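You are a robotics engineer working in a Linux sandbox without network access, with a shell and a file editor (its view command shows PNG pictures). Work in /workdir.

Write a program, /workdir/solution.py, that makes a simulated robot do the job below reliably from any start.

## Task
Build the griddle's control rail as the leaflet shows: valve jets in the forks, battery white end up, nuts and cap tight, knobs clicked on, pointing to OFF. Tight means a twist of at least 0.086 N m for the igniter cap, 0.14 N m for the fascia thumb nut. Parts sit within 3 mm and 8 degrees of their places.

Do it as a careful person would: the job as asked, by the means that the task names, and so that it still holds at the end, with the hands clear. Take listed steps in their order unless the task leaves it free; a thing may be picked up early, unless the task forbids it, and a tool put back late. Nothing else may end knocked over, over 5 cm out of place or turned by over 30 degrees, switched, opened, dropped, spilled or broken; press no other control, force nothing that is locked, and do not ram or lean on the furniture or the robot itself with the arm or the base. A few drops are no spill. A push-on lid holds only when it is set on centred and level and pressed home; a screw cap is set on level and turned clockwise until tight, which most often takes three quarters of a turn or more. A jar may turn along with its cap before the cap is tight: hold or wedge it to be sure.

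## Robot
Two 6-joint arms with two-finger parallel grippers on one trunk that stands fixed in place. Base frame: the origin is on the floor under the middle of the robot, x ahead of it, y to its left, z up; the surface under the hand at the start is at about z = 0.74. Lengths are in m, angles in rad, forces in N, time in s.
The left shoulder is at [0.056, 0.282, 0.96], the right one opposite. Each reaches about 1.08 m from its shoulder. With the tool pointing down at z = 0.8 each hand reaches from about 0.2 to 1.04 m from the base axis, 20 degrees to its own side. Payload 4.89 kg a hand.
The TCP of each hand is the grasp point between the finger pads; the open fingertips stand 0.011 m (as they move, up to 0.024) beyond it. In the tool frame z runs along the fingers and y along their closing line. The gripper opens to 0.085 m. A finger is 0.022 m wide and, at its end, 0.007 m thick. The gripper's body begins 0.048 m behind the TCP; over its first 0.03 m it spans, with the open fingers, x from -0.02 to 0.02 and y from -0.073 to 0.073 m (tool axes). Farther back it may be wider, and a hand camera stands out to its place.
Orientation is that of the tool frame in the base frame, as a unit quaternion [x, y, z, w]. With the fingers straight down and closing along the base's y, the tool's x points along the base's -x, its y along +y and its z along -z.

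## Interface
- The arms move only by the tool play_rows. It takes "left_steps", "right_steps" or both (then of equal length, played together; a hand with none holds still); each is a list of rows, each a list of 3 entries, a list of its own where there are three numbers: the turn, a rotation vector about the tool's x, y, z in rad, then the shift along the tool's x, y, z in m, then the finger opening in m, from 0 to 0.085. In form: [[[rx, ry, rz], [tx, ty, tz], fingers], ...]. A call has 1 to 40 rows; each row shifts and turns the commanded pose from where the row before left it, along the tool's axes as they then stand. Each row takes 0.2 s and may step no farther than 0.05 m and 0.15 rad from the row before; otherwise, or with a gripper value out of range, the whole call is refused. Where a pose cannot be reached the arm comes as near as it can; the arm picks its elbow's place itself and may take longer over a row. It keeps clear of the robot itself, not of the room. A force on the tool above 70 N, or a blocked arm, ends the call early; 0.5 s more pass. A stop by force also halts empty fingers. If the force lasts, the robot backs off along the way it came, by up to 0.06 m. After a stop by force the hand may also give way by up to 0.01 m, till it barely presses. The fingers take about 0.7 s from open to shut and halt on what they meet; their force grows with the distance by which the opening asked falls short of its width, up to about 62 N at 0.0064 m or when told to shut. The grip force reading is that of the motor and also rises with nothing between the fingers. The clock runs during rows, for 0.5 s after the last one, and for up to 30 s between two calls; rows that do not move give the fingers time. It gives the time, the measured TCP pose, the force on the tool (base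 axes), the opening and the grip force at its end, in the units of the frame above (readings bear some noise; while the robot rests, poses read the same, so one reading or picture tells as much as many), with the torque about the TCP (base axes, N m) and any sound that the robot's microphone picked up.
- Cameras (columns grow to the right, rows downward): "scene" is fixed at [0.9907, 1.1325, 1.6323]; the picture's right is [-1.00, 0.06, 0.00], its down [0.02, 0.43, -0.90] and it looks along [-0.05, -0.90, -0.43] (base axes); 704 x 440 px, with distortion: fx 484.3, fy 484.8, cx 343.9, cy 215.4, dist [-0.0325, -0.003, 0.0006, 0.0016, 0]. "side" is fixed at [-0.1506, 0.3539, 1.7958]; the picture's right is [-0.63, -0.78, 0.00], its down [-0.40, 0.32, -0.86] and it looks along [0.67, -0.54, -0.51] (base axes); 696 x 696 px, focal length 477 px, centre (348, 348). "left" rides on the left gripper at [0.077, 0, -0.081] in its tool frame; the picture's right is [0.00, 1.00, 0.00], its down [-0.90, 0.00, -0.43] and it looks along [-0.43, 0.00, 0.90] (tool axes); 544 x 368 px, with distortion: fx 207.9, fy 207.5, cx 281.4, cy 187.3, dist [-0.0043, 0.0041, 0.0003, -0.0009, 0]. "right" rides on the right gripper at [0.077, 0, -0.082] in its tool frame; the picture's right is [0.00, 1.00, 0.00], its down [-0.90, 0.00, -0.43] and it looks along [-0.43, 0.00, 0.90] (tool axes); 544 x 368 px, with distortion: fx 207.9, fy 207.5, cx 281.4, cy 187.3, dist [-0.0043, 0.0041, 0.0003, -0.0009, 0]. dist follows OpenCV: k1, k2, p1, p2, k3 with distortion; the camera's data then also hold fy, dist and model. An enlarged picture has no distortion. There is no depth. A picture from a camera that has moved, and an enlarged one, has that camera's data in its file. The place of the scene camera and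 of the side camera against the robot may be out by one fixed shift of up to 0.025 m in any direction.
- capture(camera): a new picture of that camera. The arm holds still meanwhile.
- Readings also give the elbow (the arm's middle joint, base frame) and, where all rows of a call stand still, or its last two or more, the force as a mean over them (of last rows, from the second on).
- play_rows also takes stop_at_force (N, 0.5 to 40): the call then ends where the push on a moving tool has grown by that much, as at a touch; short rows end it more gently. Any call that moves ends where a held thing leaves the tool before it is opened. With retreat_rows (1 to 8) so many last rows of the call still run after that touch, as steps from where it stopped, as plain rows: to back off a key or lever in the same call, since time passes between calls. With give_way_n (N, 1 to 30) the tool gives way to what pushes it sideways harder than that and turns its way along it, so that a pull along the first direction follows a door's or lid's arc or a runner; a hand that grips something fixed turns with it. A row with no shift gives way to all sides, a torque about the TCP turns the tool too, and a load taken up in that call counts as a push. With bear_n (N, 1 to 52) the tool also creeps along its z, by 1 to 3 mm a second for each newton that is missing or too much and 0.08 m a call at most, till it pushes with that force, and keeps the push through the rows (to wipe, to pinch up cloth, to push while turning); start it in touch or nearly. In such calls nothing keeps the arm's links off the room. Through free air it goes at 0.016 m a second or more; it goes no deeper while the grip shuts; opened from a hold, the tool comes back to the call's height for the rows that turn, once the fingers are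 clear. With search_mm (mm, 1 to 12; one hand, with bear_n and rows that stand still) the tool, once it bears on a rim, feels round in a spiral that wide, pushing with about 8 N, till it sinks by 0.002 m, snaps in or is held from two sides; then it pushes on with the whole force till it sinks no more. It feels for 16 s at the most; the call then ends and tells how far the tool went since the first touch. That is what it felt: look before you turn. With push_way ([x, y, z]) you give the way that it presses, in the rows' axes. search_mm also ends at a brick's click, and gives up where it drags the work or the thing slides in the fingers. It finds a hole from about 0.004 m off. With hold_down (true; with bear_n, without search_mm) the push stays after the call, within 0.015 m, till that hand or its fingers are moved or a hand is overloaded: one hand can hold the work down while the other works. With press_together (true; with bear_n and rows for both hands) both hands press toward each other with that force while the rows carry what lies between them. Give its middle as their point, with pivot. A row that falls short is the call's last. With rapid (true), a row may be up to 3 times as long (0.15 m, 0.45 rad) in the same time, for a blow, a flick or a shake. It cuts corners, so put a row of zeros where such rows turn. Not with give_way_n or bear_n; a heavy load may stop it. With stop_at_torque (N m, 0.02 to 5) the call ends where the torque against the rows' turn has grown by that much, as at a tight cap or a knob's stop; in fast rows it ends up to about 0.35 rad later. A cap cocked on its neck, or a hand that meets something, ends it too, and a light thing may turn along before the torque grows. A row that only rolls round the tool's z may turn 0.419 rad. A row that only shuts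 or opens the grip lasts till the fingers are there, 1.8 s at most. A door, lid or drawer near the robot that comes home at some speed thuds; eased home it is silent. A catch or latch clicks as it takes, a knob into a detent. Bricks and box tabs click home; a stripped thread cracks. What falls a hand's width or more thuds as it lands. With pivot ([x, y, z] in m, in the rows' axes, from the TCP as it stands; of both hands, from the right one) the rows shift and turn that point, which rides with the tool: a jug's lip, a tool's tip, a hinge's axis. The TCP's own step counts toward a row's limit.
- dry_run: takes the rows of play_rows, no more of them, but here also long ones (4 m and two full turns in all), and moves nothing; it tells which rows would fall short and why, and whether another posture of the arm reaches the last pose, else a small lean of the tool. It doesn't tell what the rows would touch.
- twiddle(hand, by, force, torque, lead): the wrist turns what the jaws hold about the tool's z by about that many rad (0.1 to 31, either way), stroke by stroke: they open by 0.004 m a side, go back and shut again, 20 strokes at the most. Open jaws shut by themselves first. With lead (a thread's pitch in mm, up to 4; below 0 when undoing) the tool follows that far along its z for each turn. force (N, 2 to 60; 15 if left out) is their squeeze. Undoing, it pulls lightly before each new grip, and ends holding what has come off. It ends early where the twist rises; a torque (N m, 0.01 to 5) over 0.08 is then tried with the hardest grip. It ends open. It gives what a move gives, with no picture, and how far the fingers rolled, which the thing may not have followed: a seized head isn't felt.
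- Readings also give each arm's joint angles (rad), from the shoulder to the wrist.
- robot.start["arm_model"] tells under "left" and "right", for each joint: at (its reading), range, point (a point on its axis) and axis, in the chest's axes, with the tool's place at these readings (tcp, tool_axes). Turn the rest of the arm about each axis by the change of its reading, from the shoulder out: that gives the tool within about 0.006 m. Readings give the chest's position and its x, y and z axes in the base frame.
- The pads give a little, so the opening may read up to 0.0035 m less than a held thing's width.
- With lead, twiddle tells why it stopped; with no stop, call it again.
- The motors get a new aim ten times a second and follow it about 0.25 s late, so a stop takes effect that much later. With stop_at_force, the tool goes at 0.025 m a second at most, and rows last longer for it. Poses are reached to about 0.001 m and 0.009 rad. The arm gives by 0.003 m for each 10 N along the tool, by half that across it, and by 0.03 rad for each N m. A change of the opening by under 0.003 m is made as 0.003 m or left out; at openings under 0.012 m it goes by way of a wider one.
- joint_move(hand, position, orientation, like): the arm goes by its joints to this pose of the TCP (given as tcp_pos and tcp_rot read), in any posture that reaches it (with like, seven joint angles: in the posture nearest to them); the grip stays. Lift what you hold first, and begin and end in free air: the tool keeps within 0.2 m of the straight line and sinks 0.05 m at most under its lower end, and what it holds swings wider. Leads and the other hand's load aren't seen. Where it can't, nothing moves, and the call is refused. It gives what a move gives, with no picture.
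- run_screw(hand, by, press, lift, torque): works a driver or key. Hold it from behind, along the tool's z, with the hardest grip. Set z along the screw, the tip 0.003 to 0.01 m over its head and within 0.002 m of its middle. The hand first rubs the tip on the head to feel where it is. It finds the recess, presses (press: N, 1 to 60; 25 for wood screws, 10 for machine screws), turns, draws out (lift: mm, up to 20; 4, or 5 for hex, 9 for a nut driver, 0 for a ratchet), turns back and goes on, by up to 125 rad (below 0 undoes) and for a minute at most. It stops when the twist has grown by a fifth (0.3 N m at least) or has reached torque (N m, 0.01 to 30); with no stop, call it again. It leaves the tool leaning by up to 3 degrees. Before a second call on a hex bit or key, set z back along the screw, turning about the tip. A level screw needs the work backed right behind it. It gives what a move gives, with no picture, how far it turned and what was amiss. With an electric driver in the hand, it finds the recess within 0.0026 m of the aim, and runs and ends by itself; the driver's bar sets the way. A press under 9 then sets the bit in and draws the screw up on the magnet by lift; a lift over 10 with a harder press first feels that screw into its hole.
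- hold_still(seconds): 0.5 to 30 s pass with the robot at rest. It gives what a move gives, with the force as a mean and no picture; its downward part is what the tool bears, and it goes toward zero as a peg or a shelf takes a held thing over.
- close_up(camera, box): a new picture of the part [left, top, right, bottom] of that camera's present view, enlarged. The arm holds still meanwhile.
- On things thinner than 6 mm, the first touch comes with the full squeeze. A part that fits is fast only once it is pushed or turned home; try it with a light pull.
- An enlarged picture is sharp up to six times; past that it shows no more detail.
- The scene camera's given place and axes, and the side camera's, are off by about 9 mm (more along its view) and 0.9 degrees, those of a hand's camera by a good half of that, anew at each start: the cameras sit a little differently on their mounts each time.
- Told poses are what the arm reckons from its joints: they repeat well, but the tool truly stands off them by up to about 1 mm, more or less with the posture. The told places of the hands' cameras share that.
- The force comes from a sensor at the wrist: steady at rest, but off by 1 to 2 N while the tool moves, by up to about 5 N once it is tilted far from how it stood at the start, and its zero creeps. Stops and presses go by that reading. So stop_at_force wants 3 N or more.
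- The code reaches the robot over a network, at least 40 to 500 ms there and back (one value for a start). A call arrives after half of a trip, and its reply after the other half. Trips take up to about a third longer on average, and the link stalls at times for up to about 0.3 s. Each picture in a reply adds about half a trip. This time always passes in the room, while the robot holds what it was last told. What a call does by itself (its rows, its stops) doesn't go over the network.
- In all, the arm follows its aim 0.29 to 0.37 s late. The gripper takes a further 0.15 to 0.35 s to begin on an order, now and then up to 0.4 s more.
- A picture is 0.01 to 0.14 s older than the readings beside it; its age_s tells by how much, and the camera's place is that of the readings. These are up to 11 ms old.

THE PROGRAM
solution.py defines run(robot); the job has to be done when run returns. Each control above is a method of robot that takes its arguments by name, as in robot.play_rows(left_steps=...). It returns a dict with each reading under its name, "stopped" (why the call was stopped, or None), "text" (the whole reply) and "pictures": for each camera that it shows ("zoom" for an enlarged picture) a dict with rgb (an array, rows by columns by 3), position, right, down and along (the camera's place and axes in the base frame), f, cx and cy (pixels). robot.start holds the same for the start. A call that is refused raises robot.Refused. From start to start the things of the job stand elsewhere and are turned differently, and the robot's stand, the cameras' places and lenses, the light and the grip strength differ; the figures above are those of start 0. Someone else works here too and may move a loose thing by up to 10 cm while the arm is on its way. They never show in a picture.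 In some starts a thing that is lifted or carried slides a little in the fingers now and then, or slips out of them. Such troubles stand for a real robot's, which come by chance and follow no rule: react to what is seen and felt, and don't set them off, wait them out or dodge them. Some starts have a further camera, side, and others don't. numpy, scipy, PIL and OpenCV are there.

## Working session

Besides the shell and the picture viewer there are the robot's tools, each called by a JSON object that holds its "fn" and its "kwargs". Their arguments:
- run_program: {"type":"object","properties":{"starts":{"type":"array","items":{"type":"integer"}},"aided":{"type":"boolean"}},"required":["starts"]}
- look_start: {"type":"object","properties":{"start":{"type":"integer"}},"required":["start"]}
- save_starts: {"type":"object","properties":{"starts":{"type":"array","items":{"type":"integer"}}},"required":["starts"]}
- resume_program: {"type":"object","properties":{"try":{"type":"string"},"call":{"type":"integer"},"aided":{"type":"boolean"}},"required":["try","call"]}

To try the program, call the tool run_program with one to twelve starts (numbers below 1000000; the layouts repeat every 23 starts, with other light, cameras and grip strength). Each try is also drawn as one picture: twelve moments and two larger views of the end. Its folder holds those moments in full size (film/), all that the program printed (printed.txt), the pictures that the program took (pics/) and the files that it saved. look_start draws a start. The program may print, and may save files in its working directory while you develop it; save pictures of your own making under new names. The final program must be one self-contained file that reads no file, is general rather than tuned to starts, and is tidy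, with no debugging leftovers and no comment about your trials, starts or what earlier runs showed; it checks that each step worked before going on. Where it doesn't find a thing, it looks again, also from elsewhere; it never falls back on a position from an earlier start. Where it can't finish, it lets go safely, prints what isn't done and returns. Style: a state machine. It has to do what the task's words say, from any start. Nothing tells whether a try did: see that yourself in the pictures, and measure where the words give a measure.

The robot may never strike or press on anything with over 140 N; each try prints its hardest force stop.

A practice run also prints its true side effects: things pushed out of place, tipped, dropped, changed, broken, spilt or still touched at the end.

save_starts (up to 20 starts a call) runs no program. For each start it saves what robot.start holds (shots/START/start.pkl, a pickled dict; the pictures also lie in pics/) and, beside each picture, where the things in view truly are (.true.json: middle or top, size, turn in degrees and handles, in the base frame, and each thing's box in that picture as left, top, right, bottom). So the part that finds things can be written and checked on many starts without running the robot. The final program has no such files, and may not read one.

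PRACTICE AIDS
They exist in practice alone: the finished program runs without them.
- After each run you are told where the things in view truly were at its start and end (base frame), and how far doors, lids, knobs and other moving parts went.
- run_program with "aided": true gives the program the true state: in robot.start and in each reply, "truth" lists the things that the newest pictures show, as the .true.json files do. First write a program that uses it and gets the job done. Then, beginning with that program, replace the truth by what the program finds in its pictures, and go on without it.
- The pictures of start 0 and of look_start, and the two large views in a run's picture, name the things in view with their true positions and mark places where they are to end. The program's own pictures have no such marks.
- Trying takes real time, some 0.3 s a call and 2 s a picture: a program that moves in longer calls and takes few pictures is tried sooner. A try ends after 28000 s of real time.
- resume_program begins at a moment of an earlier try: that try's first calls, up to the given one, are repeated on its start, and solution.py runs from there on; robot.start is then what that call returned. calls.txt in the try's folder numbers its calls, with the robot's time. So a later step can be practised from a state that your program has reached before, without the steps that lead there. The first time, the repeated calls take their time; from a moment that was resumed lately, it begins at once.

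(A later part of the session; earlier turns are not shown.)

```bash
cd /workdir && cat dev/src/75_handle* dev/src/80_assemble* dev/src/90_job*
```

```text
# --------------------------------------------------------------------------
# Picking parts up and setting them down
# --------------------------------------------------------------------------

def refind(part, views, bench):
    """Corrects a loose part's pose by new views. Where they do not show it about as it lay, it is forgotten."""
    shape, frame = part.body
    others = bench.bodies(without=[part])
    freedom = slack(1e-4 if abs(frame[2, 2]) > 0.9999 else 0.03, 0.2, 0.005, 0.0006)
    reaches = (9, 6) * (shape is FASCIA) + (4, 3, 2, 1.3, 0.8, 0.6)
    found = Part(part.kind, respun(shape, fit(shape, frame, views, freedom, reaches, np.eye(3), others), views, others))
    found.score = verdict(found, [Chart(view, bench, others) for view in views], bench, others)
    trace("refound", describe(found), 1000 * (found.centre - part.centre))  #dev
    snap("refound", views[0], [found.body])  #dev
    if found.score < FAIR_SCORE:
        bench.loose.remove(part)
        raise Setback(f"the {part.kind.name} is not where it was")
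    if not part.kind.period:
        found.frame[:3, :3] = swing(frame[:3, 2], found.frame[:3, 2]) @ frame[:3, :3]
    part.frame = found.frame


def pick_up(crew, move):
    """Looks at the part once more from just above it, takes it and lifts it."""
    arm, part, grip, bench = move.arm, move.part, move.grip, crew.bench
    arm.opening = opening_for(grip.width, move.margin)
    crew.travel(arm, backed(part.frame @ grip.tool, STANDOFF))
    refind(part, [arm.look(part.kind.shape.surround(part.frame, 0.02))], bench)
    tool = part.frame @ grip.tool
    arm.go(backed(tool, STANDOFF - 0.005))
    if arm.touch(tool, 5, step=0.005):
        arm.go(backed(tool, STANDOFF))
        bench.loose.remove(part)
        bench.shunned.append(tool)
        raise Setback(f"the fingers met something on the way to the {part.kind.name}")
    arm.follow([tool])
    arm.set_fingers(0)
    bench.loose.remove(part)
    trace("shut", grip.width, arm.width)  #dev
    if not grip.width - 4.5 * MM < arm.width < grip.width + 2 * MM:
        arm.set_fingers(opening_for(max(grip.width, arm.width), move.margin))
        arm.go(backed(tool, STANDOFF))
        bench.shunned.append(tool)
        raise Setback(f"the fingers did not close well on the {part.kind.name}")
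    arm.held = Part(part.kind, inverse(grip.tool))
    arm.go(shifted(tool, 0.03 * Z), step=0.012)


def measure_hold(arm, view):
    """Finds how the held part really sits between the fingers, in which it may have slid and turned."""
    held, tool = arm.held, view.tool
    keep("hold", view=view, kind=held.kind.name, frame=held.frame)  #dev
    shape, centre = held.kind.shape, carry(tool, held.centre)
    spin = 0.01 if held.kind.name in ("valve", "fascia") else 0.1

    def trial(pitch, slide, give):
        guess = pose(turn(tool[:3, 1], pitch), centre + slide) @ pose(None, -centre) @ tool @ held.frame
        frame = fit(shape, guess, [view], np.array([0.01, give, spin, 0.003, 0.0006, 0.003]), axes=tool[:3, :3])
        return Part(held.kind, frame, edge_support(shape, frame, [view]))

    slides = [-depth * MM * Z for depth in (0, 3, 6, 9, 12)] + [aside * MM * tool[:3, 0] for aside in (-5, -2.5, 2.5)]
    pitches = np.array([0, 1, -1, 2, -2]) * 0.006 / shape.radius
    straight = max((trial(0, slide, 0.006) for slide in slides), key=lambda part: part.score)
    askew = max((trial(pitch, slide, 0.06) for pitch in pitches for slide in slides), key=lambda part: part.score)
    best = askew if askew.score > straight.score + 0.06 else straight
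    if best.score < 0.4:
        raise Setback(f"the {held.kind.name} is not seen between the fingers")
    best.frame = respun(*best.body, [view])
    offset = likeliest_offset(best.centre - centre, unit(best.centre - view.eye), 40e-6 / shape.radius)
    for p in (best,): trace("hold", round(straight.score, 2), round(askew.score, 2), round(edge_support(*best.body, [view]), 2), tw(pose(None, held.centre), pose(tool[:3, :3].T @ p.frame[:3, :3] @ held.frame[:3, :3].T, carry(inverse(tool), p.centre))), (1000 * offset @ tool[:3, :3]).round(2) if p is best else "")  #dev
    arm.held = Part(held.kind, inverse(tool) @ shifted(best.frame, centre + offset - best.centre))


def likeliest_offset(seen, sight, range_doubt):
    """One picture tells little along its line of sight. A small offset is taken as it is, a large one as a slide down."""
    across = np.linalg.norm(np.cross(seen, sight))
    expected = np.diag(np.array([0.7 * MM, 0.7 * MM, max(0.7 * MM, 2 * (across - MM))]) ** 2)
    return expected @ np.linalg.solve(expected + range_doubt ** 2 * np.outer(sight, sight), seen)


def check_hold(arm):
    measure_hold(arm, arm.look(arm.held.kind.shape.surround(arm.tool @ arm.held.frame, 0.015)))


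def let_go(arm, margin):
    """Opens the fingers and draws them back."""
    arm.held = None
    arm.set_fingers(opening_for(arm.width + MM, margin))
    arm.go(backed(arm.aim, STANDOFF), step=0.025)


def put_down(crew, arm, target):
    """Sets the held part down at a free place. One that is left on its side may roll, so it is looked at anew."""
    crew.travel(arm, shifted(target @ inverse(arm.held.frame), 0.03 * Z))
    check_hold(arm)
    tool = aligned(arm, target, any_spin=True)
    arm.go(shifted(tool, 0.025 * Z))
    if arm.touch(shifted(tool, 0.005 * Z), 4, step=0.005):
        arm.go(shifted(tool, 0.03 * Z))
        raise Setback("the spot for setting a part down is not free")
    arm.touch(shifted(tool, -0.005 * Z), 3, step=0.001)
    frame = shifted(tool @ arm.held.frame, (arm.tool - tool)[:3, 3] * [1, 1, 0])
    part = Part(arm.held.kind, righted(arm.held.kind.shape, frame))
    let_go(arm, MARGINS[0])
    if target[2, 2] > 0.999:
        crew.bench.loose.append(part)
    else:
        crew.inspect(Seed(part.centre, [part.kind], 1), FAIR_SCORE, arm)


def righted(shape, frame):
    """Where a part comes to rest: one that is let go leaning a little falls onto its foot."""
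    corners = carry(frame, shape.corners)
    foot = corners[corners[:, 2].argmin()]
    return pose(swing(frame[:3, 2], Z), foot) @ pose(None, -foot) @ frame if frame[2, 2] > 0.7 else frame


def lift(arm):
    if arm.tool[2, 3] < HIGH_LEVEL - 0.06:
        arm.go(arm.raised(arm.aim, arm.aim[2, 3] + 0.05), step=0.01)


def leave(arm):
    """Lowers what the hand holds, if anything, until it rests on what is under it, and lets it go."""
    if arm.held:
        arm.touch(shifted(arm.aim, (TABLE_LEVEL - arm.aim[2, 3]) * Z), 4, step=0.004)
        let_go(arm, MARGINS[0])


def aligned(arm, target, any_spin=False):
    """The tool pose that has the held part at the target; a round part's own spin is left out."""
    frame = arm.held.frame
    if any_spin or not arm.held.kind.period:
        now = arm.aim @ frame
        target = pose(swing(now[:3, 2], target[:3, 2]) @ now[:3, :3], target[:3, 3])
    return target @ inverse(frame)

# --------------------------------------------------------------------------
# Putting parts in their places
# --------------------------------------------------------------------------

SEATED, SLIDING_FORCE = 2 * MM, 10
# A thread's pitch in millimetres, the turns that it takes, and the twist that counts as tight.
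THREADS = {"nut": (1.0, 6, 0.14), "cap": (2.0, 2, 0.086)}


def check_assembly(crew):
    """Looks at both ends of the rail and at its middle, to know how it stands before the fascia goes on."""
    bench, views = crew.bench, []
    for y in (0.12, -0.12):
        point = carry(bench.rail, (0, y, 0.06))
        views += crew.close_views(point, 0.085, count=1)
    track_assembly(bench, views, bench.rail[:3, 3], slack(1e-4, 0.02, 0.005, 0.001), (5, 3, 2, 1.3, 0.8, 0.6))


def present(crew, move):
    """Holds the part beside and above its seat, measures both in one picture, and returns the seat."""
    arm, bench, kind, seat = move.arm, crew.bench, move.part.kind, move.target
    tool = seat @ inverse(arm.held.frame)
    aside = -0.09 * seat[:3, 0] if kind.name == "fascia" else -0.03 * tool[:3, 0]
    hover = shifted(tool, (kind.entry + HOVER) * Z + aside)
    hover[:3, 3] = arm.kinematics.drawn_in(hover[:3, 3], hover[:3, 2])[0]
    crew.travel(arm, hover)
    view = arm.look(kind.shape.surround(arm.tool @ arm.held.frame, 0.012), ball(seat[:3, 3] + 0.01 * Z, 0.04))
    measure_hold(arm, view)
    held, before = (kind.shape, view.tool @ arm.held.frame), bench.rail
    snap("present", view, bench.assembly() + [held])  #dev
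    seat = track_assembly(bench, [view], seat[:3, 3], slack(1e-4, 0.0005, 0.003, 0.001), (4, 3, 2, 1.3, 0.8, 0.6),
                          [held]) @ seat
    move.target = bench.rail @ inverse(before) @ move.target
    if kind.name != "fascia":
        shape, frame = counterpart(bench, seat)
        others = [held] + [body for body in bench.assembly() if body[1] is not frame]
        lifted = [(shape, shifted(frame, (seat - move.target)[:3, 3]))]
        motion = displacement(lifted, pose(None, seat[:3, 3]), [view], slack(1e-4, 1e-4, 0.001, 1e-5), (1.3, 0.8, 0.6), others)
        trace("counterpart", tw(seat, motion @ seat))  #dev
        seat = motion @ seat
    snap("present", view, bench.assembly() + [held])  #dev
    return seat


def counterpart(bench, seat):
    """The body that a part meets at its seat: a valve or the barrel, or else the rail."""
    below = [part for part in bench.fitted if part.kind.name in ("valve", "barrel")
             and np.linalg.norm((part.frame - seat)[:2, 3]) < 0.01]
    return below[0].body if below else (RAIL, bench.rail)


def height_over(arm, seat):
    return float(((arm.tool @ arm.held.frame)[:3, 3] - seat[:3, 3]) @ Z)


def lower(arm, seat, depth, force=4):
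    """Brings the held part over its seat and down until it touches, or to that height above the seat."""
    tool = aligned(arm, seat)
    arm.go(shifted(tool, max(arm.aim[2, 3] - tool[2, 3], 0) * Z))
    arm.go(shifted(tool, (arm.held.kind.entry + 0.006) * Z))
    arm.follow([shifted(tool, (arm.held.kind.entry + 0.005) * Z)])
    return arm.touch(shifted(tool, depth * Z), force, step=0.002)


def is_down(arm, seat, height=SEATED):
    """Whether the held part is as low as that over its seat. One that seems too high may only have slid in the fingers."""
    if height_over(arm, seat) > height:
        check_hold(arm)
    trace("height", hh(arm, seat))  #dev
    return height_over(arm, seat) < height


def press(arm, force):
    """Goes on down until the held part bears with that force."""
    for _ in range(3):
        arm.bear(force, rows=6)
        if arm.force[2] > 0.6 * force:
            return


def ease(arm):
    arm.bear(2, rows=6)


def sink(arm, seat, height):
    """Lets the held part slide down to that height over its seat, feeling for the way in where it has to."""
    lower(arm, seat, -3 * MM)
    trace("touch", hh(arm, seat))  #dev
    press(arm, SLIDING_FORCE)
    if is_down(arm, seat, height):
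        return True
    arm.bear(SLIDING_FORCE, search_mm=4)
    press(arm, SLIDING_FORCE)
    return is_down(arm, seat, height)


def slide_home(arm, seat):
    down = sink(arm, seat, SEATED)
    ease(arm)
    return down


def drop_in(arm, seat):
    """Feeds the battery into the barrel as far as the fingers allow."""
    drop = arm.held.kind.drop
    if lower(arm, seat, drop) and not is_down(arm, seat, drop + 8 * MM):
        arm.bear(5, search_mm=3)
        ease(arm)
    return is_down(arm, seat, drop + 8 * MM)


def recentre(arm, tool):
    """Takes the open fingers back to the thread's axis."""
    arm.follow(arm.sweep(arm.aim, tool))


def tighten(arm, upright, wanted):
    """Turns on with the hardest grip until the wrist feels the wanted twist. Returns the most that it felt."""
    opening, twists = arm.opening, []
    for _ in range(3):
        arm.set_fingers(0)
        unloaded = arm.moment[2]
        for _ in range(5):
            arm.play([arm.aim @ pose(turn(Z, angle)) for angle in (0.06, 0.12, 0.18)], loaded=True)
            twists.append(arm.moment[2] - unloaded)
            if len(twists) > 1 and min(twists[-2:]) > wanted:
                break
        arm.set_fingers(opening)
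        recentre(arm, upright)
        trace("twists", np.round(twists, 2))  #dev
        if min(twists[-2:]) > wanted:
            break
    return sorted(twists)[-2]


def screw_home(arm, seat):
    """Sets a nut or the cap on its thread and turns it tight. One that binds early is undone again."""
    kind = arm.held.kind
    pitch, turns, tight = THREADS[kind.name]
    down = sink(arm, seat, (pitch * turns + 4) * MM)
    ease(arm)
    if not down:
        return False
    lowest = shifted(aligned(arm, seat), (seat[2, 3] + fitting_grips(kind)[0].tool[2, 3] - aligned(arm, seat)[2, 3]) * Z)
    for _ in range(4):
        stopped = arm.twiddle(by=2 * np.pi * np.clip(turns + 1, 1.5, 3), force=15, torque=tight, lead=pitch)
        turns -= abs(arm.reply["fingers rolled"]) / (2 * np.pi)
        upright = shifted(lowest, max(pitch * turns, 1.5) * MM * Z)
        recentre(arm, upright)
        trace("twiddled", hh(arm, seat), turns)  #dev
        if stopped and turns < 0.6:
            break
    if turns < 0.6 and tighten(arm, upright, tight + 0.05) > tight:
        return True
    arm.twiddle(by=-2 * np.pi * min(THREADS[kind.name][1] - turns + 1, 4.9), force=30, lead=-pitch)
    arm.set_fingers(0)
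    return False


def click_home(arm, seat):
    """Presses a knob onto its stem until it snaps on. Where nothing is heard, a light pull tells whether it did."""
    arm.heard = ""
    down = sink(arm, seat, 4 * MM)
    for force in (22, 34, 44, 52):
        if down and "snap" not in arm.heard:
            arm.bear(force, rows=6)
    trace("pressed", hh(arm, seat), arm.heard)  #dev
    ease(arm)
    return "snap" in arm.heard or down and arm.touch(shifted(arm.aim, 8 * MM * Z), 4, step=0.001)


SEATINGS = {"barrel": slide_home, "valve": slide_home, "fascia": slide_home, "nut": screw_home, "battery": drop_in,
            "cap": screw_home, "knob": click_home}


def is_seated(part, views, bench):
    """Whether the views show a fitted part in its place."""
    shape, seat = part.body
    others = bench.bodies(without=[part])
    frame = respun(shape, fit(shape, seat, views, slack(0.02, 0.05, 0.002, 0.002), others=others), views, others)
    score = edge_support(shape, frame, views, others)
    trace("after", round(score, 2), tw(seat, frame))  #dev
    snap("after", views[0], [(shape, frame)] + others)  #dev
    return (score > FAIR_SCORE and gap(frame, seat) < 2.5 * MM
            and np.linalg.norm(turn_between(seat, frame) * [1, 1, part.kind.period > 0]) < 0.1)


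def check_fitted(crew, arm, part):
    """Looks at a part that has just been let go; in doubt, looks again from two sides, at the rail too."""
    bench = crew.bench
    if is_seated(part, [arm.look(part.kind.shape.surround(part.frame, 0.02))], bench):
        return True
    views = list(crew.close_views(part.centre, 0.08, arm=arm))
    track_assembly(bench, views, part.centre, slack(1e-4, 0.02, 0.005, 0.001), (6, 4, 3, 2, 1.3, 0.8, 0.6))
    return is_seated(part, views, bench)


# --------------------------------------------------------------------------
# The job
# --------------------------------------------------------------------------

MOST_SETBACKS, MOST_ATTEMPTS, MOST_MOVES = 7, 3, 8


class Job:
    """The state machine. Each state is a method that returns the next one; a setback leads to recover."""

    def __init__(self, robot):
        self.robot, self.crew = robot, Crew(robot)
        self.move = self.seat = None
        self.setbacks = self.attempts = self.moves = 0  # since a part was last fitted

    def run(self):
        state = self.look_round
        while state is not None:
            trace("STATE", state.__name__)  #dev
            try:
                state = state()
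            except (Setback, self.robot.Refused) as setback:
                print(f"{state.__name__}: {setback}")
                trace("SETBACK", setback)  #dev
                self.setbacks += 1
                state = self.recover if self.setbacks <= MOST_SETBACKS else self.give_up

    def undone(self):
        bench = self.crew.bench
        return [kind for kind in KINDS.values() if bench is None or bench.open_seats(kind)]

    def look_round(self):
        crew, views = self.crew, self.crew.survey()
        if crew.bench is None:
            crew.find_bench(views)
        else:
            find_assembly(crew.bench, views)
        crew.take_stock(views, thorough=self.setbacks > 1)
        for p in crew.bench.loose: trace("HAVE", describe(p))  #dev
        truth_of(self.robot, "")  #dev
        return self.choose

    def choose(self):
        if not self.undone():
            return self.finish
        self.moves, self.attempts = self.moves + 1, 0
        if self.moves > MOST_MOVES + self.setbacks:
            self.moves = 0
            raise Setback("moving parts about leads nowhere")
        self.move = plan_step(self.crew, self.undone()[0])
        trace("MOVE", describe(self.move.part), isinstance(self.move, Move) and (self.move.arm.hand, self.move.final, self.move.margin), self.move.target[:3, 3])  #dev
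        return self.haul if isinstance(self.move, Haul) else self.pick

    def haul(self):
        carry_out(self.crew, self.move)
        return self.choose

    def pick(self):
        move = self.move
        if move.part.kind.name == "fascia":
            before = self.crew.bench.rail
            check_assembly(self.crew)
            move.target = self.crew.bench.rail @ inverse(before) @ move.target
        pick_up(self.crew, move)
        return self.line_up if move.final else self.set_down

    def set_down(self):
        put_down(self.crew, self.move.arm, self.move.target)
        return self.choose

    def line_up(self):
        self.seat = present(self.crew, self.move)
        return self.fasten

    def fasten(self):
        arm, kind = self.move.arm, self.move.part.kind
        if SEATINGS[kind.name](arm, self.seat):
            return self.release
        self.attempts += 1
        if self.attempts == MOST_ATTEMPTS:
            raise Setback(f"the {kind.name} does not go into its place")
        arm.go(shifted(aligned(arm, self.seat), (kind.entry + HOVER) * Z), step=0.006)
        return self.line_up

    def release(self):
        let_go(self.move.arm, MARGINS[1])
        self.crew.bench.fitted.append(Part(self.move.part.kind, self.move.target))
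        return self.verify

    def verify(self):
        bench = self.crew.bench
        truth_of(self.robot, self.move.part.kind.name, "rail")  #dev
        if not check_fitted(self.crew, self.move.arm, bench.fitted[-1]):
            raise Setback(f"the {bench.fitted.pop().kind.name} is not seen in its place")
        trace("DONE", self.move.part.kind.name)  #dev
        save_state(self.crew, f"state{len(bench.fitted)}.pk")  #dev
        self.setbacks = self.moves = 0
        return self.choose

    def recover(self):
        """Lifts the hands, puts back what they still hold, and looks round anew."""
        self.free_hands()
        return self.look_round

    def free_hands(self):
        reply = self.robot.hold_still(seconds=0.5)
        for arm in self.crew.arms:
            arm.resync(reply)
            if arm.held:
                held, arm.held = arm.held, None
                arm.set_fingers(0)
                arm.held = held if arm.width > EMPTY_WIDTH else None
            if arm.held:
                home = self.move.part.frame @ self.move.grip.tool
                if np.linalg.norm((arm.tool - home)[:2, 3]) > 0.015:
                    lift(arm)
                    self.crew.travel(arm, shifted(home, 0.05 * Z))
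                leave(arm)
            lift(arm)

    def finish(self):
        for arm in self.crew.arms:
            self.crew.park(arm)
        print("The control rail is built.")

    def give_up(self):
        arms = self.crew.arms
        for step in (self.free_hands, *(functools.partial(action, arm) for action in (leave, self.crew.park) for arm in arms)):
            try:
                step()
            except (Setback, self.robot.Refused) as setback:
                print(f"give_up: {setback}")
        print("Not done: " + ", ".join(kind.name for kind in self.undone()))


def run(robot):
    robot = Logged(robot)  #dev
    Job(robot).run()
```

```bash
cd /workdir && cat dev/src/48_bench* dev/src/50_search*
```

```text
# --------------------------------------------------------------------------
# The bench: what is known to be where
# --------------------------------------------------------------------------

class Bench:
    """The table, the board with the rail, and the parts found so far."""

    def __init__(self, board, rail, views):
        self.board, self.rail = board, rail
        self.loose, self.fitted = [], []
        self.shunned = []  # tool poses at which a grip has failed
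        self.table_span = self._table_span(views)

    def _table_span(self, views):
        grid = Grid(shifted(self.board, -BOARD_HEIGHT * Z), (-0.4, 0.21), (-0.9, 0.9), 0.004)
        x, y = grid.local[..., 0], grid.local[..., 1]
        top = within(x, y, BOARD_SPAN, 0.012)
        for view in views:
            colours, shown = grid.lay(view, colours_of(view.balanced()))
            alike = likeness(colours)
            top |= shown & (alike[MATERIALS.index("wood")] > alike[MATERIALS.index("other")] + 2.5)
        rows = ndimage.binary_closing(top[:, np.abs(y[0]) < 0.4].mean(axis=1) > 0.5, iterations=2)
        columns = ndimage.binary_closing(top[np.abs(x[:, 0]) < 0.14].mean(axis=0) > 0.4, iterations=2)
        spans = []
        for inside, places in ((rows, x[:, 0]), (columns, y[0])):
            runs, _ = ndimage.label(inside)
            run = places[runs == runs[np.abs(places).argmin()]]
            spans.append((run.min() / MM, run.max() / MM))
        return spans

    @property
    def level(self):
        return self.board[2, 3]

    def local(self, points):
        return carry(inverse(self.board), points)

    def over(self, spans, points, margin):
        local = self.local(points)
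        return within(local[..., 0], local[..., 1], spans, margin)

    def on_board(self, points, margin=0.0):
        return self.over(BOARD_SPAN, points, margin)

    def on_table(self, points, margin=0.0):
        return self.over(self.table_span, points, margin)

    def ground(self, points, margin=0.0):
        return self.level - BOARD_HEIGHT * ~self.on_board(points, margin)

    def clearance(self, shape, frame):
        """How far a shape floats above the table or the board."""
        points = carry(frame, np.vstack([shape.corners, shape.edge_points]))
        return float(np.min(points[:, 2] - self.ground(points, -MM)))

    def shuns(self, tool):
        return any(gap(tool, failed) < 6 * MM and np.abs(np.diag(failed[:3, :3].T @ tool[:3, :3])).min() > 0.9
                   for failed in self.shunned)

    def bodies(self, without=()):
        """Everything that stands on the table or the board, as shapes with their poses."""
        return ([(RAIL, self.rail), (STANDS, self.board)]
                + [part.body for part in self.loose + self.fitted if part not in without])

    def assembly(self):
        return [(RAIL, self.rail)] + [part.body for part in self.fitted]

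    def move_assembly(self, motion):
        """Takes note that the rail, which only stands on the board, has slid with all that is on it."""
        rail = flattened(motion @ self.rail, self.level)
        for part in self.fitted:
            part.frame = rail @ inverse(self.rail) @ part.frame
        self.rail = rail

    def missing(self, kind):
        return len(kind.places) - sum(part.kind is kind for part in self.loose + self.fitted)

    def open_seats(self, kind):
        seats = [self.rail @ pose(None, (0, y * MM, z * MM)) for y, z in kind.places]
        return [seat for seat in seats if not any(part.kind is kind and gap(part.frame, seat) < 0.02
                                                  for part in self.fitted)]

# --------------------------------------------------------------------------
# Finding loose parts
# --------------------------------------------------------------------------

PART_MATERIALS = ("brass", "black", "red", "brown", "green", "white", "steel", "sage")
GOOD_SCORE, FAIR_SCORE = 0.6, 0.45


@dataclass
class Seed:
    """A patch of a picture that nothing known explains."""
    point: np.ndarray
    kinds: list
    promise: float


class Chart:
    """A view on a coarse grid: the evidence for each material, and for edges in each direction."""

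    PITCH, DIRECTIONS, BORDER = 1.4 * MM, 6, 70

    def __init__(self, view, bench, bodies):
        self.view, self.bench = view, bench
        distance = np.linalg.norm(view.on_level((view.size - 1) / 2, bench.level + 0.015) - view.eye)
        self.zoom = min(1.0, distance / (view.focal * self.PITCH))
        self.size = np.round(view.size * self.zoom).astype(int)
        colours = colours_of(cv2.resize(view.balanced(), self.size, interpolation=cv2.INTER_AREA))
        self.alike = likeness(colours)
        pixels = (np.dstack(np.meshgrid(*map(np.arange, self.size))) + 0.5) / self.zoom - 0.5
        places = view.on_level(pixels, bench.level)
        self.off_table = ~bench.on_table(view.on_level(pixels, bench.level - BOARD_HEIGHT), -2 * MM)
        on_plate = bench.over(NAME_PLATE, places, 4 * MM)
        grounds = (("mat", bench.on_board(places, 6 * MM)), ("wood", ~bench.on_board(places, -5 * MM)), ("white", on_plate))
        self.ground = np.max([np.where(there, self.alike[MATERIALS.index(name)], -3) for name, there in grounds], axis=0)
        lightness, plain = colours[..., 2], bench.on_board(places, -4 * MM) & ~on_plate
        self.sharp = (np.hypot(*np.gradient(lightness)) > 0.04) & plain
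        bends = [4 * ndimage.gaussian_filter(lightness, 2, order) for order in ((2, 0), (0, 2), (1, 1))]
        self.pitted = ((bends[0] + bends[1]) / 2 - np.hypot((bends[0] - bends[1]) / 2, bends[2]) > 0.05) & plain
        self.hidden = cv2.dilate(view.outlines(view.blockers, self.zoom), disc(2)) > 0
        self.explain(bodies)

    def explain(self, bodies):
        """Takes the given shapes as known."""
        self.known = (cv2.dilate(self.view.outlines(bodies, self.zoom), disc(2.4)) > 0) | self.off_table
        best = self.alike[[MATERIALS.index(name) for name in PART_MATERIALS]].max(axis=0)
        evidence = np.clip(np.minimum(self.alike - self.ground, self.alike - best + 2.5) / 2, -1, 1)
        self.evidence = (np.where(self.known, np.minimum(evidence, 0.2), evidence) * ~self.hidden).astype(np.float32)
        unknown = ~self.known & ~self.hidden
        rough = cv2.morphologyEx((self.sharp & unknown).astype(np.uint8), cv2.MORPH_CLOSE, disc(3)) > 0
        pits = cv2.dilate((self.pitted & unknown).astype(np.uint8), disc(6)) > 0
        self.odd = ((best > self.ground + 1.5) | rough | pits) & unknown
        self.__dict__.pop("layers", None)

    def seeds(self):
        """The middles of the patches that nothing known explains, each with the kinds of part that it may be."""
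        odd = cv2.morphologyEx(self.odd.astype(np.uint8), cv2.MORPH_OPEN, disc(1)) > 0

        def density(mask):
            return cv2.GaussianBlur((mask & odd).astype(np.float32), (0, 0), 4.5)

        def share_of(names):
            return density(np.any([self.evidence[MATERIALS.index(name)] > 0.6 for name in names], axis=0))

        def peaks(image, least):
            return np.argwhere((image > least) & (image == cv2.dilate(image, disc(9))))

        shares = {kind: share_of(kind.telltales) for kind in KINDS.values() if kind.telltales}
        coloured, seeds = share_of(("brass", "black", "red", "brown", "green")), []
        for cell in np.vstack([peaks(coloured, 0.1), peaks(density(odd) - coloured + 2 * density(self.pitted), 0.15)]):
            pixel = (cell[::-1] + 0.5) / self.zoom - 0.5
            ranks = {kind: float(share[tuple(cell)]) for kind, share in shares.items()}
            if coloured[tuple(cell)] < 0.25 and self.bench.missing(KINDS["nut"]):
                ranks[KINDS["nut"]] += 2.5 * self.nut_match(self.view.on_level(pixel, self.bench.level + 0.003))
            kinds = sorted((kind for kind in ranks if ranks[kind] > 0.08), key=ranks.get, reverse=True)
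            if kinds:
                seeds.append(Seed(self.view.on_level(pixel, self.bench.level + 0.012), kinds, min(ranks[kinds[0]], 1)))
        return seeds

    def nut_match(self, centre):
        """A nut is as grey as the board, so only its edges give it away."""
        rotations = [np.eye(3)] + [swing(Z, axis) for axis in sphere_points(40)]
        return max(self.match(NUT, pose(rotation, centre - rotation @ NUT.centre), 6).max() for rotation in rotations) - 0.06

    def layers(self):
        tones = cv2.resize(self.view.tones, 2 * self.size, interpolation=cv2.INTER_AREA)
        across, down = (cv2.Sobel(tones, cv2.CV_32F, *order, scale=0.125) for order in ((1, 0), (0, 1)))
        doubled = np.mean((across + 1j * down) ** 2, axis=2)
        slope = np.sqrt(np.abs(doubled))
        strength = slope ** 2 / (slope ** 2 + 0.045 ** 2)
        edges = []
        for direction in np.arange(self.DIRECTIONS) * np.pi / self.DIRECTIONS:
            layer = strength * np.maximum(0, np.cos(np.angle(doubled) - 2 * direction)) ** 2
            layer = cv2.GaussianBlur(cv2.resize(layer.astype(np.float32), self.size, interpolation=cv2.INTER_AREA),
                                     (0, 0), 0.7)
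            edges.append((layer - 0.7 * cv2.blur(layer, (13, 13))) * np.where(self.known, 0.4, 1) * ~self.hidden)
        layers = np.concatenate([edges, self.evidence]).astype(np.float32)
        return np.pad(layers, ((0, 0), (self.BORDER,) * 2, (self.BORDER,) * 2))

    def match(self, shape, frame, half):
        """How well a shape at a pose matches, for each shift of it in the chart by up to half."""
        edges, faces = shape.aspect(carry(inverse(frame), self.view.eye))
        points = np.vstack([shape.edge_points[edges], shape.face_points[faces],
                            shape.edge_points[edges] + MM * shape.tangents[edges]])
        pixels = (self.view.project(carry(frame, points))[0] + 0.5) * self.zoom - 0.5
        count = len(edges) + len(faces)
        runs = pixels[count:] - pixels[:len(edges)]
        directions = np.round(np.arctan2(-runs[:, 0], runs[:, 1]) / np.pi * self.DIRECTIONS) % self.DIRECTIONS
        layers = np.concatenate([directions.astype(int), self.DIRECTIONS + shape.face_materials[faces]])
        windows = np.lib.stride_tricks.sliding_window_view(self.layers, (2 * half + 1,) * 2, axis=(1, 2))
        corners = np.clip(np.round(pixels[:count]).astype(int) + self.BORDER - half, 0,
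                          np.array(windows.shape[2:0:-1]) - 1)
        patches = windows[layers, corners[:, 1], corners[:, 0]]
        return patches[:len(edges)].mean(axis=0) + 0.3 * patches[len(edges):].mean(axis=0)

    def colour_support(self, shape, frame):
        """How well the colours bear a shape out, less what looks like more of it just outside its outline."""
        faces = shape.seen_faces(carry(inverse(frame), self.view.eye))
        pixels = (self.view.project(carry(frame, shape.face_points[faces]))[0] + 0.5) * self.zoom
        columns, rows = np.clip(pixels.astype(int), 0, self.size - 1).T
        materials = shape.face_materials[faces]
        inside = np.minimum(self.evidence[materials, rows, columns] + 0.4, 1).mean()
        outline = self.view.outlines([(shape, frame)], self.zoom)
        ring = cv2.dilate(outline, disc(3)) > cv2.dilate(outline, disc(1))
        spill = np.any(self.evidence[np.unique(materials)][:, ring] > 0.6, axis=0).mean() if ring.any() else 1.0
        return float(inside - 1.5 * spill)


def orientations(kind, upright):
    """The orientations to try: standing only, or all the others."""
    step = np.radians(10 if upright else 18)
    spins = [turn(Z, angle) for angle in np.arange(0, kind.period - 0.01, step)] or [np.eye(3)]
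    if upright:
        return spins
    axes = np.vstack([sphere_points(150 if kind.period else 400), circle_points(24), -Z])
    return [swing(Z, axis) @ spin for axis in axes for spin in spins]


def likely_poses(shape, rotations, charts, point, span, lows, most):
    """The best few poses of a shape near a point, with its lowest corner at one of the given levels."""
    across = np.arange(-span, span + MM, 1.5 * MM)
    heights = np.arange(min(lows), max(lows) + shape.radius + 2 * MM, 2 * MM)
    centres = np.stack(np.meshgrid(heights, point[0] + across, point[1] + across, indexing="ij"), -1)[..., [1, 2, 0]]
    middle = np.array([point[0], point[1], np.mean(lows) + 0.6 * shape.radius])
    lookups = []
    for chart in charts:
        shifts = np.round((chart.view.project(centres)[0] - chart.view.project(middle)[0]) * chart.zoom).astype(int)
        half = min(np.abs(shifts).max(), 40)
        columns, rows = np.moveaxis(np.clip(shifts + half, 0, 2 * half), -1, 0)
        lookups.append((chart, half, rows * (2 * half + 1) + columns))
    found = []
    for rotation in rotations:
        rise = -np.min((shape.corners - shape.centre) @ rotation[2])
        floors = np.unique(np.round((np.array(lows) + rise - heights[0]) / (2 * MM)).astype(int))
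        frame = pose(rotation, middle - rotation @ shape.centre)
        total = sum(chart.match(shape, frame, half).ravel()[index[floors]] for chart, half, index in lookups)
        found.append((total.max(), shifted(frame, centres[floors].reshape(-1, 3)[total.argmax()] - middle)))
    chosen = []
    for _, frame in sorted(found, key=lambda entry: -entry[0]):
        if all(np.trace(frame[:3, :3].T @ other[:3, :3]) < 2.85 for other in chosen):
            chosen.append(frame)
            if len(chosen) == most:
                break
    return chosen


def respun(shape, frame, views, others=()):
    """Only a knob's pointer and the corners of the barrel's foot show their spin, so it is searched for in steps."""
    for span, step in {KNOB: ((30, 3), (2, 0.5)), BARREL: ((45, 3), (2, 0.5))}.get(shape, ()):
        frame = max((frame @ pose(turn(Z, angle)) for angle in np.radians(np.arange(-span, span + 0.1, step))),
                    key=lambda frame: edge_support(shape, frame, views, others))
    return frame


def verdict(part, charts, bench, others):
    """A score for a part at its pose: about 0.7 for a true one."""
    shape, frame = part.body
    views = [chart.view for chart in charts]
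    edges = edge_support(shape, frame, views, others)
    if shape is FASCIA and any(edge_support(shape, shifted(frame, along * frame[:3, 1]), views, others) > edges
                               for along in (DIAL_PITCH, -DIAL_PITCH)):
        return 0.0
    if any(np.linalg.norm(carry(place, other.centre) - part.centre) < 0.01 for other, place in others if other is shape):
        return 0.0
    colours = np.mean([chart.colour_support(shape, frame) for chart in charts])
    clearance = bench.clearance(shape, frame)
    points = carry(frame, shape.face_points[::5])
    overlap = -min([clearance] + [other.depths(carry(inverse(place), points)).min() for other, place in others
                                  if np.linalg.norm(carry(place, other.centre) - part.centre) < other.radius + shape.radius])
    return edges + 0.3 * (min(colours, 0.6) - 0.6) - 40 * max(overlap - 0.002, 0) - 5 * max(clearance - 0.003, 0)


def settled(kind, guess, charts, bench, others, reaches=(4, 3, 2, 1.3, 0.8, 0.6)):
    """The part fitted to the charts' views. One that nearly stands on a level is set down flat."""
    shape, views = kind.shape, [chart.view for chart in charts]
    part = Part(kind, fit(shape, guess, views, FREE, reaches, others=others))
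    part.score = verdict(part, charts, bench, others)
    if abs(part.frame[2, 2]) > np.cos(0.14):
        frame = pose(swing(part.frame[:3, 2], Z * np.sign(part.frame[2, 2])) @ part.frame[:3, :3])
        frame = shifted(frame, part.centre - carry(frame, shape.centre))
        frame = shifted(frame, -bench.clearance(shape, frame) * Z)
        flat = Part(kind, fit(shape, frame, views, slack(1e-4, 0.3, 0.01, 0.0007), (1.5, 1, 0.6), np.eye(3), others))
        flat.score = verdict(flat, charts, bench, others) + 0.02
        if flat.score > part.score - 0.03:
            return flat
    return part


def identify(kinds, point, charts, bench, others, least_score, span=0.024):
    """The part that best explains the charts near a point, or None."""
    around = point + (span + 0.02) * np.vstack([circle_points(8), np.zeros(3)])
    grounds = bench.ground(around)
    near = [(shape, frame) for shape, frame in others
            if shape.depths(carry(inverse(frame), point[None]))[0] < span + 0.05]
    best = None
    for upright in (True, False):
        lows = np.unique(grounds) if upright else np.arange(grounds.min(), grounds.max() + MM, 4 * MM)
        for kind in kinds:
            for guess in likely_poses(kind.shape, orientations(kind, upright), charts, point, span, lows,
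                                      3 if upright else 10):
                part = settled(kind, guess, charts, bench, near)
                if best is None or part.score > best.score:
                    best = part
        if best is not None and best.score > GOOD_SCORE:
            break
    if best is None:
        return None
    best.frame = respun(*best.body, [chart.view for chart in charts], near)
    return best if verdict(best, charts, bench, near) > least_score - 0.02 else None


def right_way_round(frame, views):
    """The fascia's pose or its reverse, whichever has the red HI marks toward +y and IGNITE toward -x."""
    patch = np.array([(x, y, 0) for x in np.arange(-3, 3.1, 0.5) for y in np.arange(-3, 3.1, 0.5)])
    marks = [(patch + (0, y + 20.5, 10.8), patch + (0, y - 20.5, 10.8), 0) for y in SOCKETS]
    marks.append((patch * (0.7, 3.5, 1) + (-21, 0, 10.8), patch * (0.7, 3.5, 1) + (21, 0, 10.8), 1))
    lead = 0.0
    for view in views:
        colours = colours_of(view.balanced())
        for *places, channel in marks:
            places = [carry(frame, place * MM) for place in places]
            if all(view.shows(place).all() for place in places):
                here, opposite = (View.sample(colours, view.project(place)[0])[:, channel].mean() for place in places)
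                lead += here - opposite
    return frame if lead > 0 else frame @ pose(turn(Z, np.pi))


def rested(frame, bench):
    """The fascia's pose with all four of its corners on the ground, if they nearly are."""
    corners = carry(frame, FASCIA.corners[np.abs(FASCIA.corners[:, 2]) < MM])
    feet = np.column_stack([corners[:, :2], bench.ground(corners, -2 * MM)])
    if np.abs(feet - corners).max() > 5 * MM:
        return frame
    rotation = Rotation.align_vectors(feet - feet.mean(axis=0), corners - corners.mean(axis=0))[0].as_matrix()
    return pose(rotation, feet.mean(axis=0)) @ pose(None, -corners.mean(axis=0)) @ frame


def find_fascia(views, bench, heights, others):
    """The fascia, with its face at about one of those heights over the board, or None.

    It is found by its long green face with the four pale dials.
    """
    def pattern(x, y):
        spans = (-29, 29), (-215, 215)
        return 1.5 * (within(x, y, spans) & (off_sockets(x, y) > 0.028)) - 0.5 * within(x, y, spans, 0.016)

    sage, green, found = MATERIALS.index("sage"), [], []
    for view in views:
        alike = likeness(colours_of(cv2.pyrDown(view.balanced())))
        green.append(np.clip(alike[sage] - np.delete(alike, sage, 0).max(axis=0) + 0.5, 0, 1))
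    for height in heights:
        grid = Grid(shifted(bench.board, height * Z), (-0.3, 0.32), (-0.8, 0.75), 0.004)
        found.append(grid.best_fit(grid.mosaic(views, green), pattern, 0.24, np.radians(np.arange(-90, 90, 1.5))))
    trace("fascia matches", [round(match, 2) for match, _ in found])  #dev
    fits = [fit(FASCIA, shifted(frame, (drop - FASCIA_TOP) * Z) @ pose(turn(Y, roll)), views,
                slack(0.1, 0.05, 0.01, 0.004), (8, 6, 4, 3, 2, 1.5, 1), others=others)
            for match, frame in found if match > 0.15
            for drop, roll in ((0.005, 0), (-0.007, 0), (0, 0.2), (0, -0.2))]
    best = max((Part(KINDS["fascia"], frame, edge_support(FASCIA, frame, views, others)) for frame in fits),
               key=lambda part: part.score, default=None)
    if best is None or best.score < 0.35:
        return None
    best.frame = rested(right_way_round(best.frame, views), bench)
    return best


def still_there(part, charts, bench):
    """Whether the charts that show a part's place still show the part."""
    shape, frame = part.body
    others = bench.bodies(without=[part])
    points = carry(frame, shape.face_points[::7])
    charts = [chart for chart in charts if chart.view.shows(points, others=others).mean() > 0.3]
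    if not charts:
        return True
    views = [chart.view for chart in charts]
    found = Part(part.kind, fit(shape, frame, views, slack(0.01, 0.03, 0.002, 0.001), (2, 1.5, 1), np.eye(3), others))
    trace("still there", describe(part), verdict(found, charts, bench, others))  #dev
    return verdict(found, charts, bench, others) > FAIR_SCORE


def track_assembly(bench, views, point, freedom, reaches, others=()):
    """Follows the rail, with what is on it, to where the views show it. Returns its motion."""
    motion = displacement(bench.assembly(), pose(None, point), views, freedom, reaches, others)
    support = joint_support(moved(bench.assembly(), motion), views, others)
    trace("track", round(support, 2), tw(pose(None, point), motion @ pose(None, point)))  #dev
    if support < 0.48:
        raise Setback("the rail is not where it was")
    bench.move_assembly(motion)
    return motion


def find_assembly(bench, views):
    """Finds the rail in views of the whole bench, wherever it may have got to."""
    freedom, reaches = slack(1e-4, 0.03, 0.01, 0.001), (9, 6, 4, 3, 2, 1.3, 1)
    try:
        track_assembly(bench, views, bench.rail[:3, 3], freedom, reaches)
    except Setback:
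        cover = next((part for part in bench.fitted if part.kind.name == "fascia"), None)
        if cover is None:
            bench.move_assembly(find_bar(views, bench.board) @ inverse(bench.rail))
        elif found := find_fascia(views, bench, [cover.frame[2, 3] + FASCIA_TOP - bench.level], []):
            bench.move_assembly(found.frame @ inverse(cover.frame))
        track_assembly(bench, views, bench.rail[:3, 3], freedom, reaches)
```

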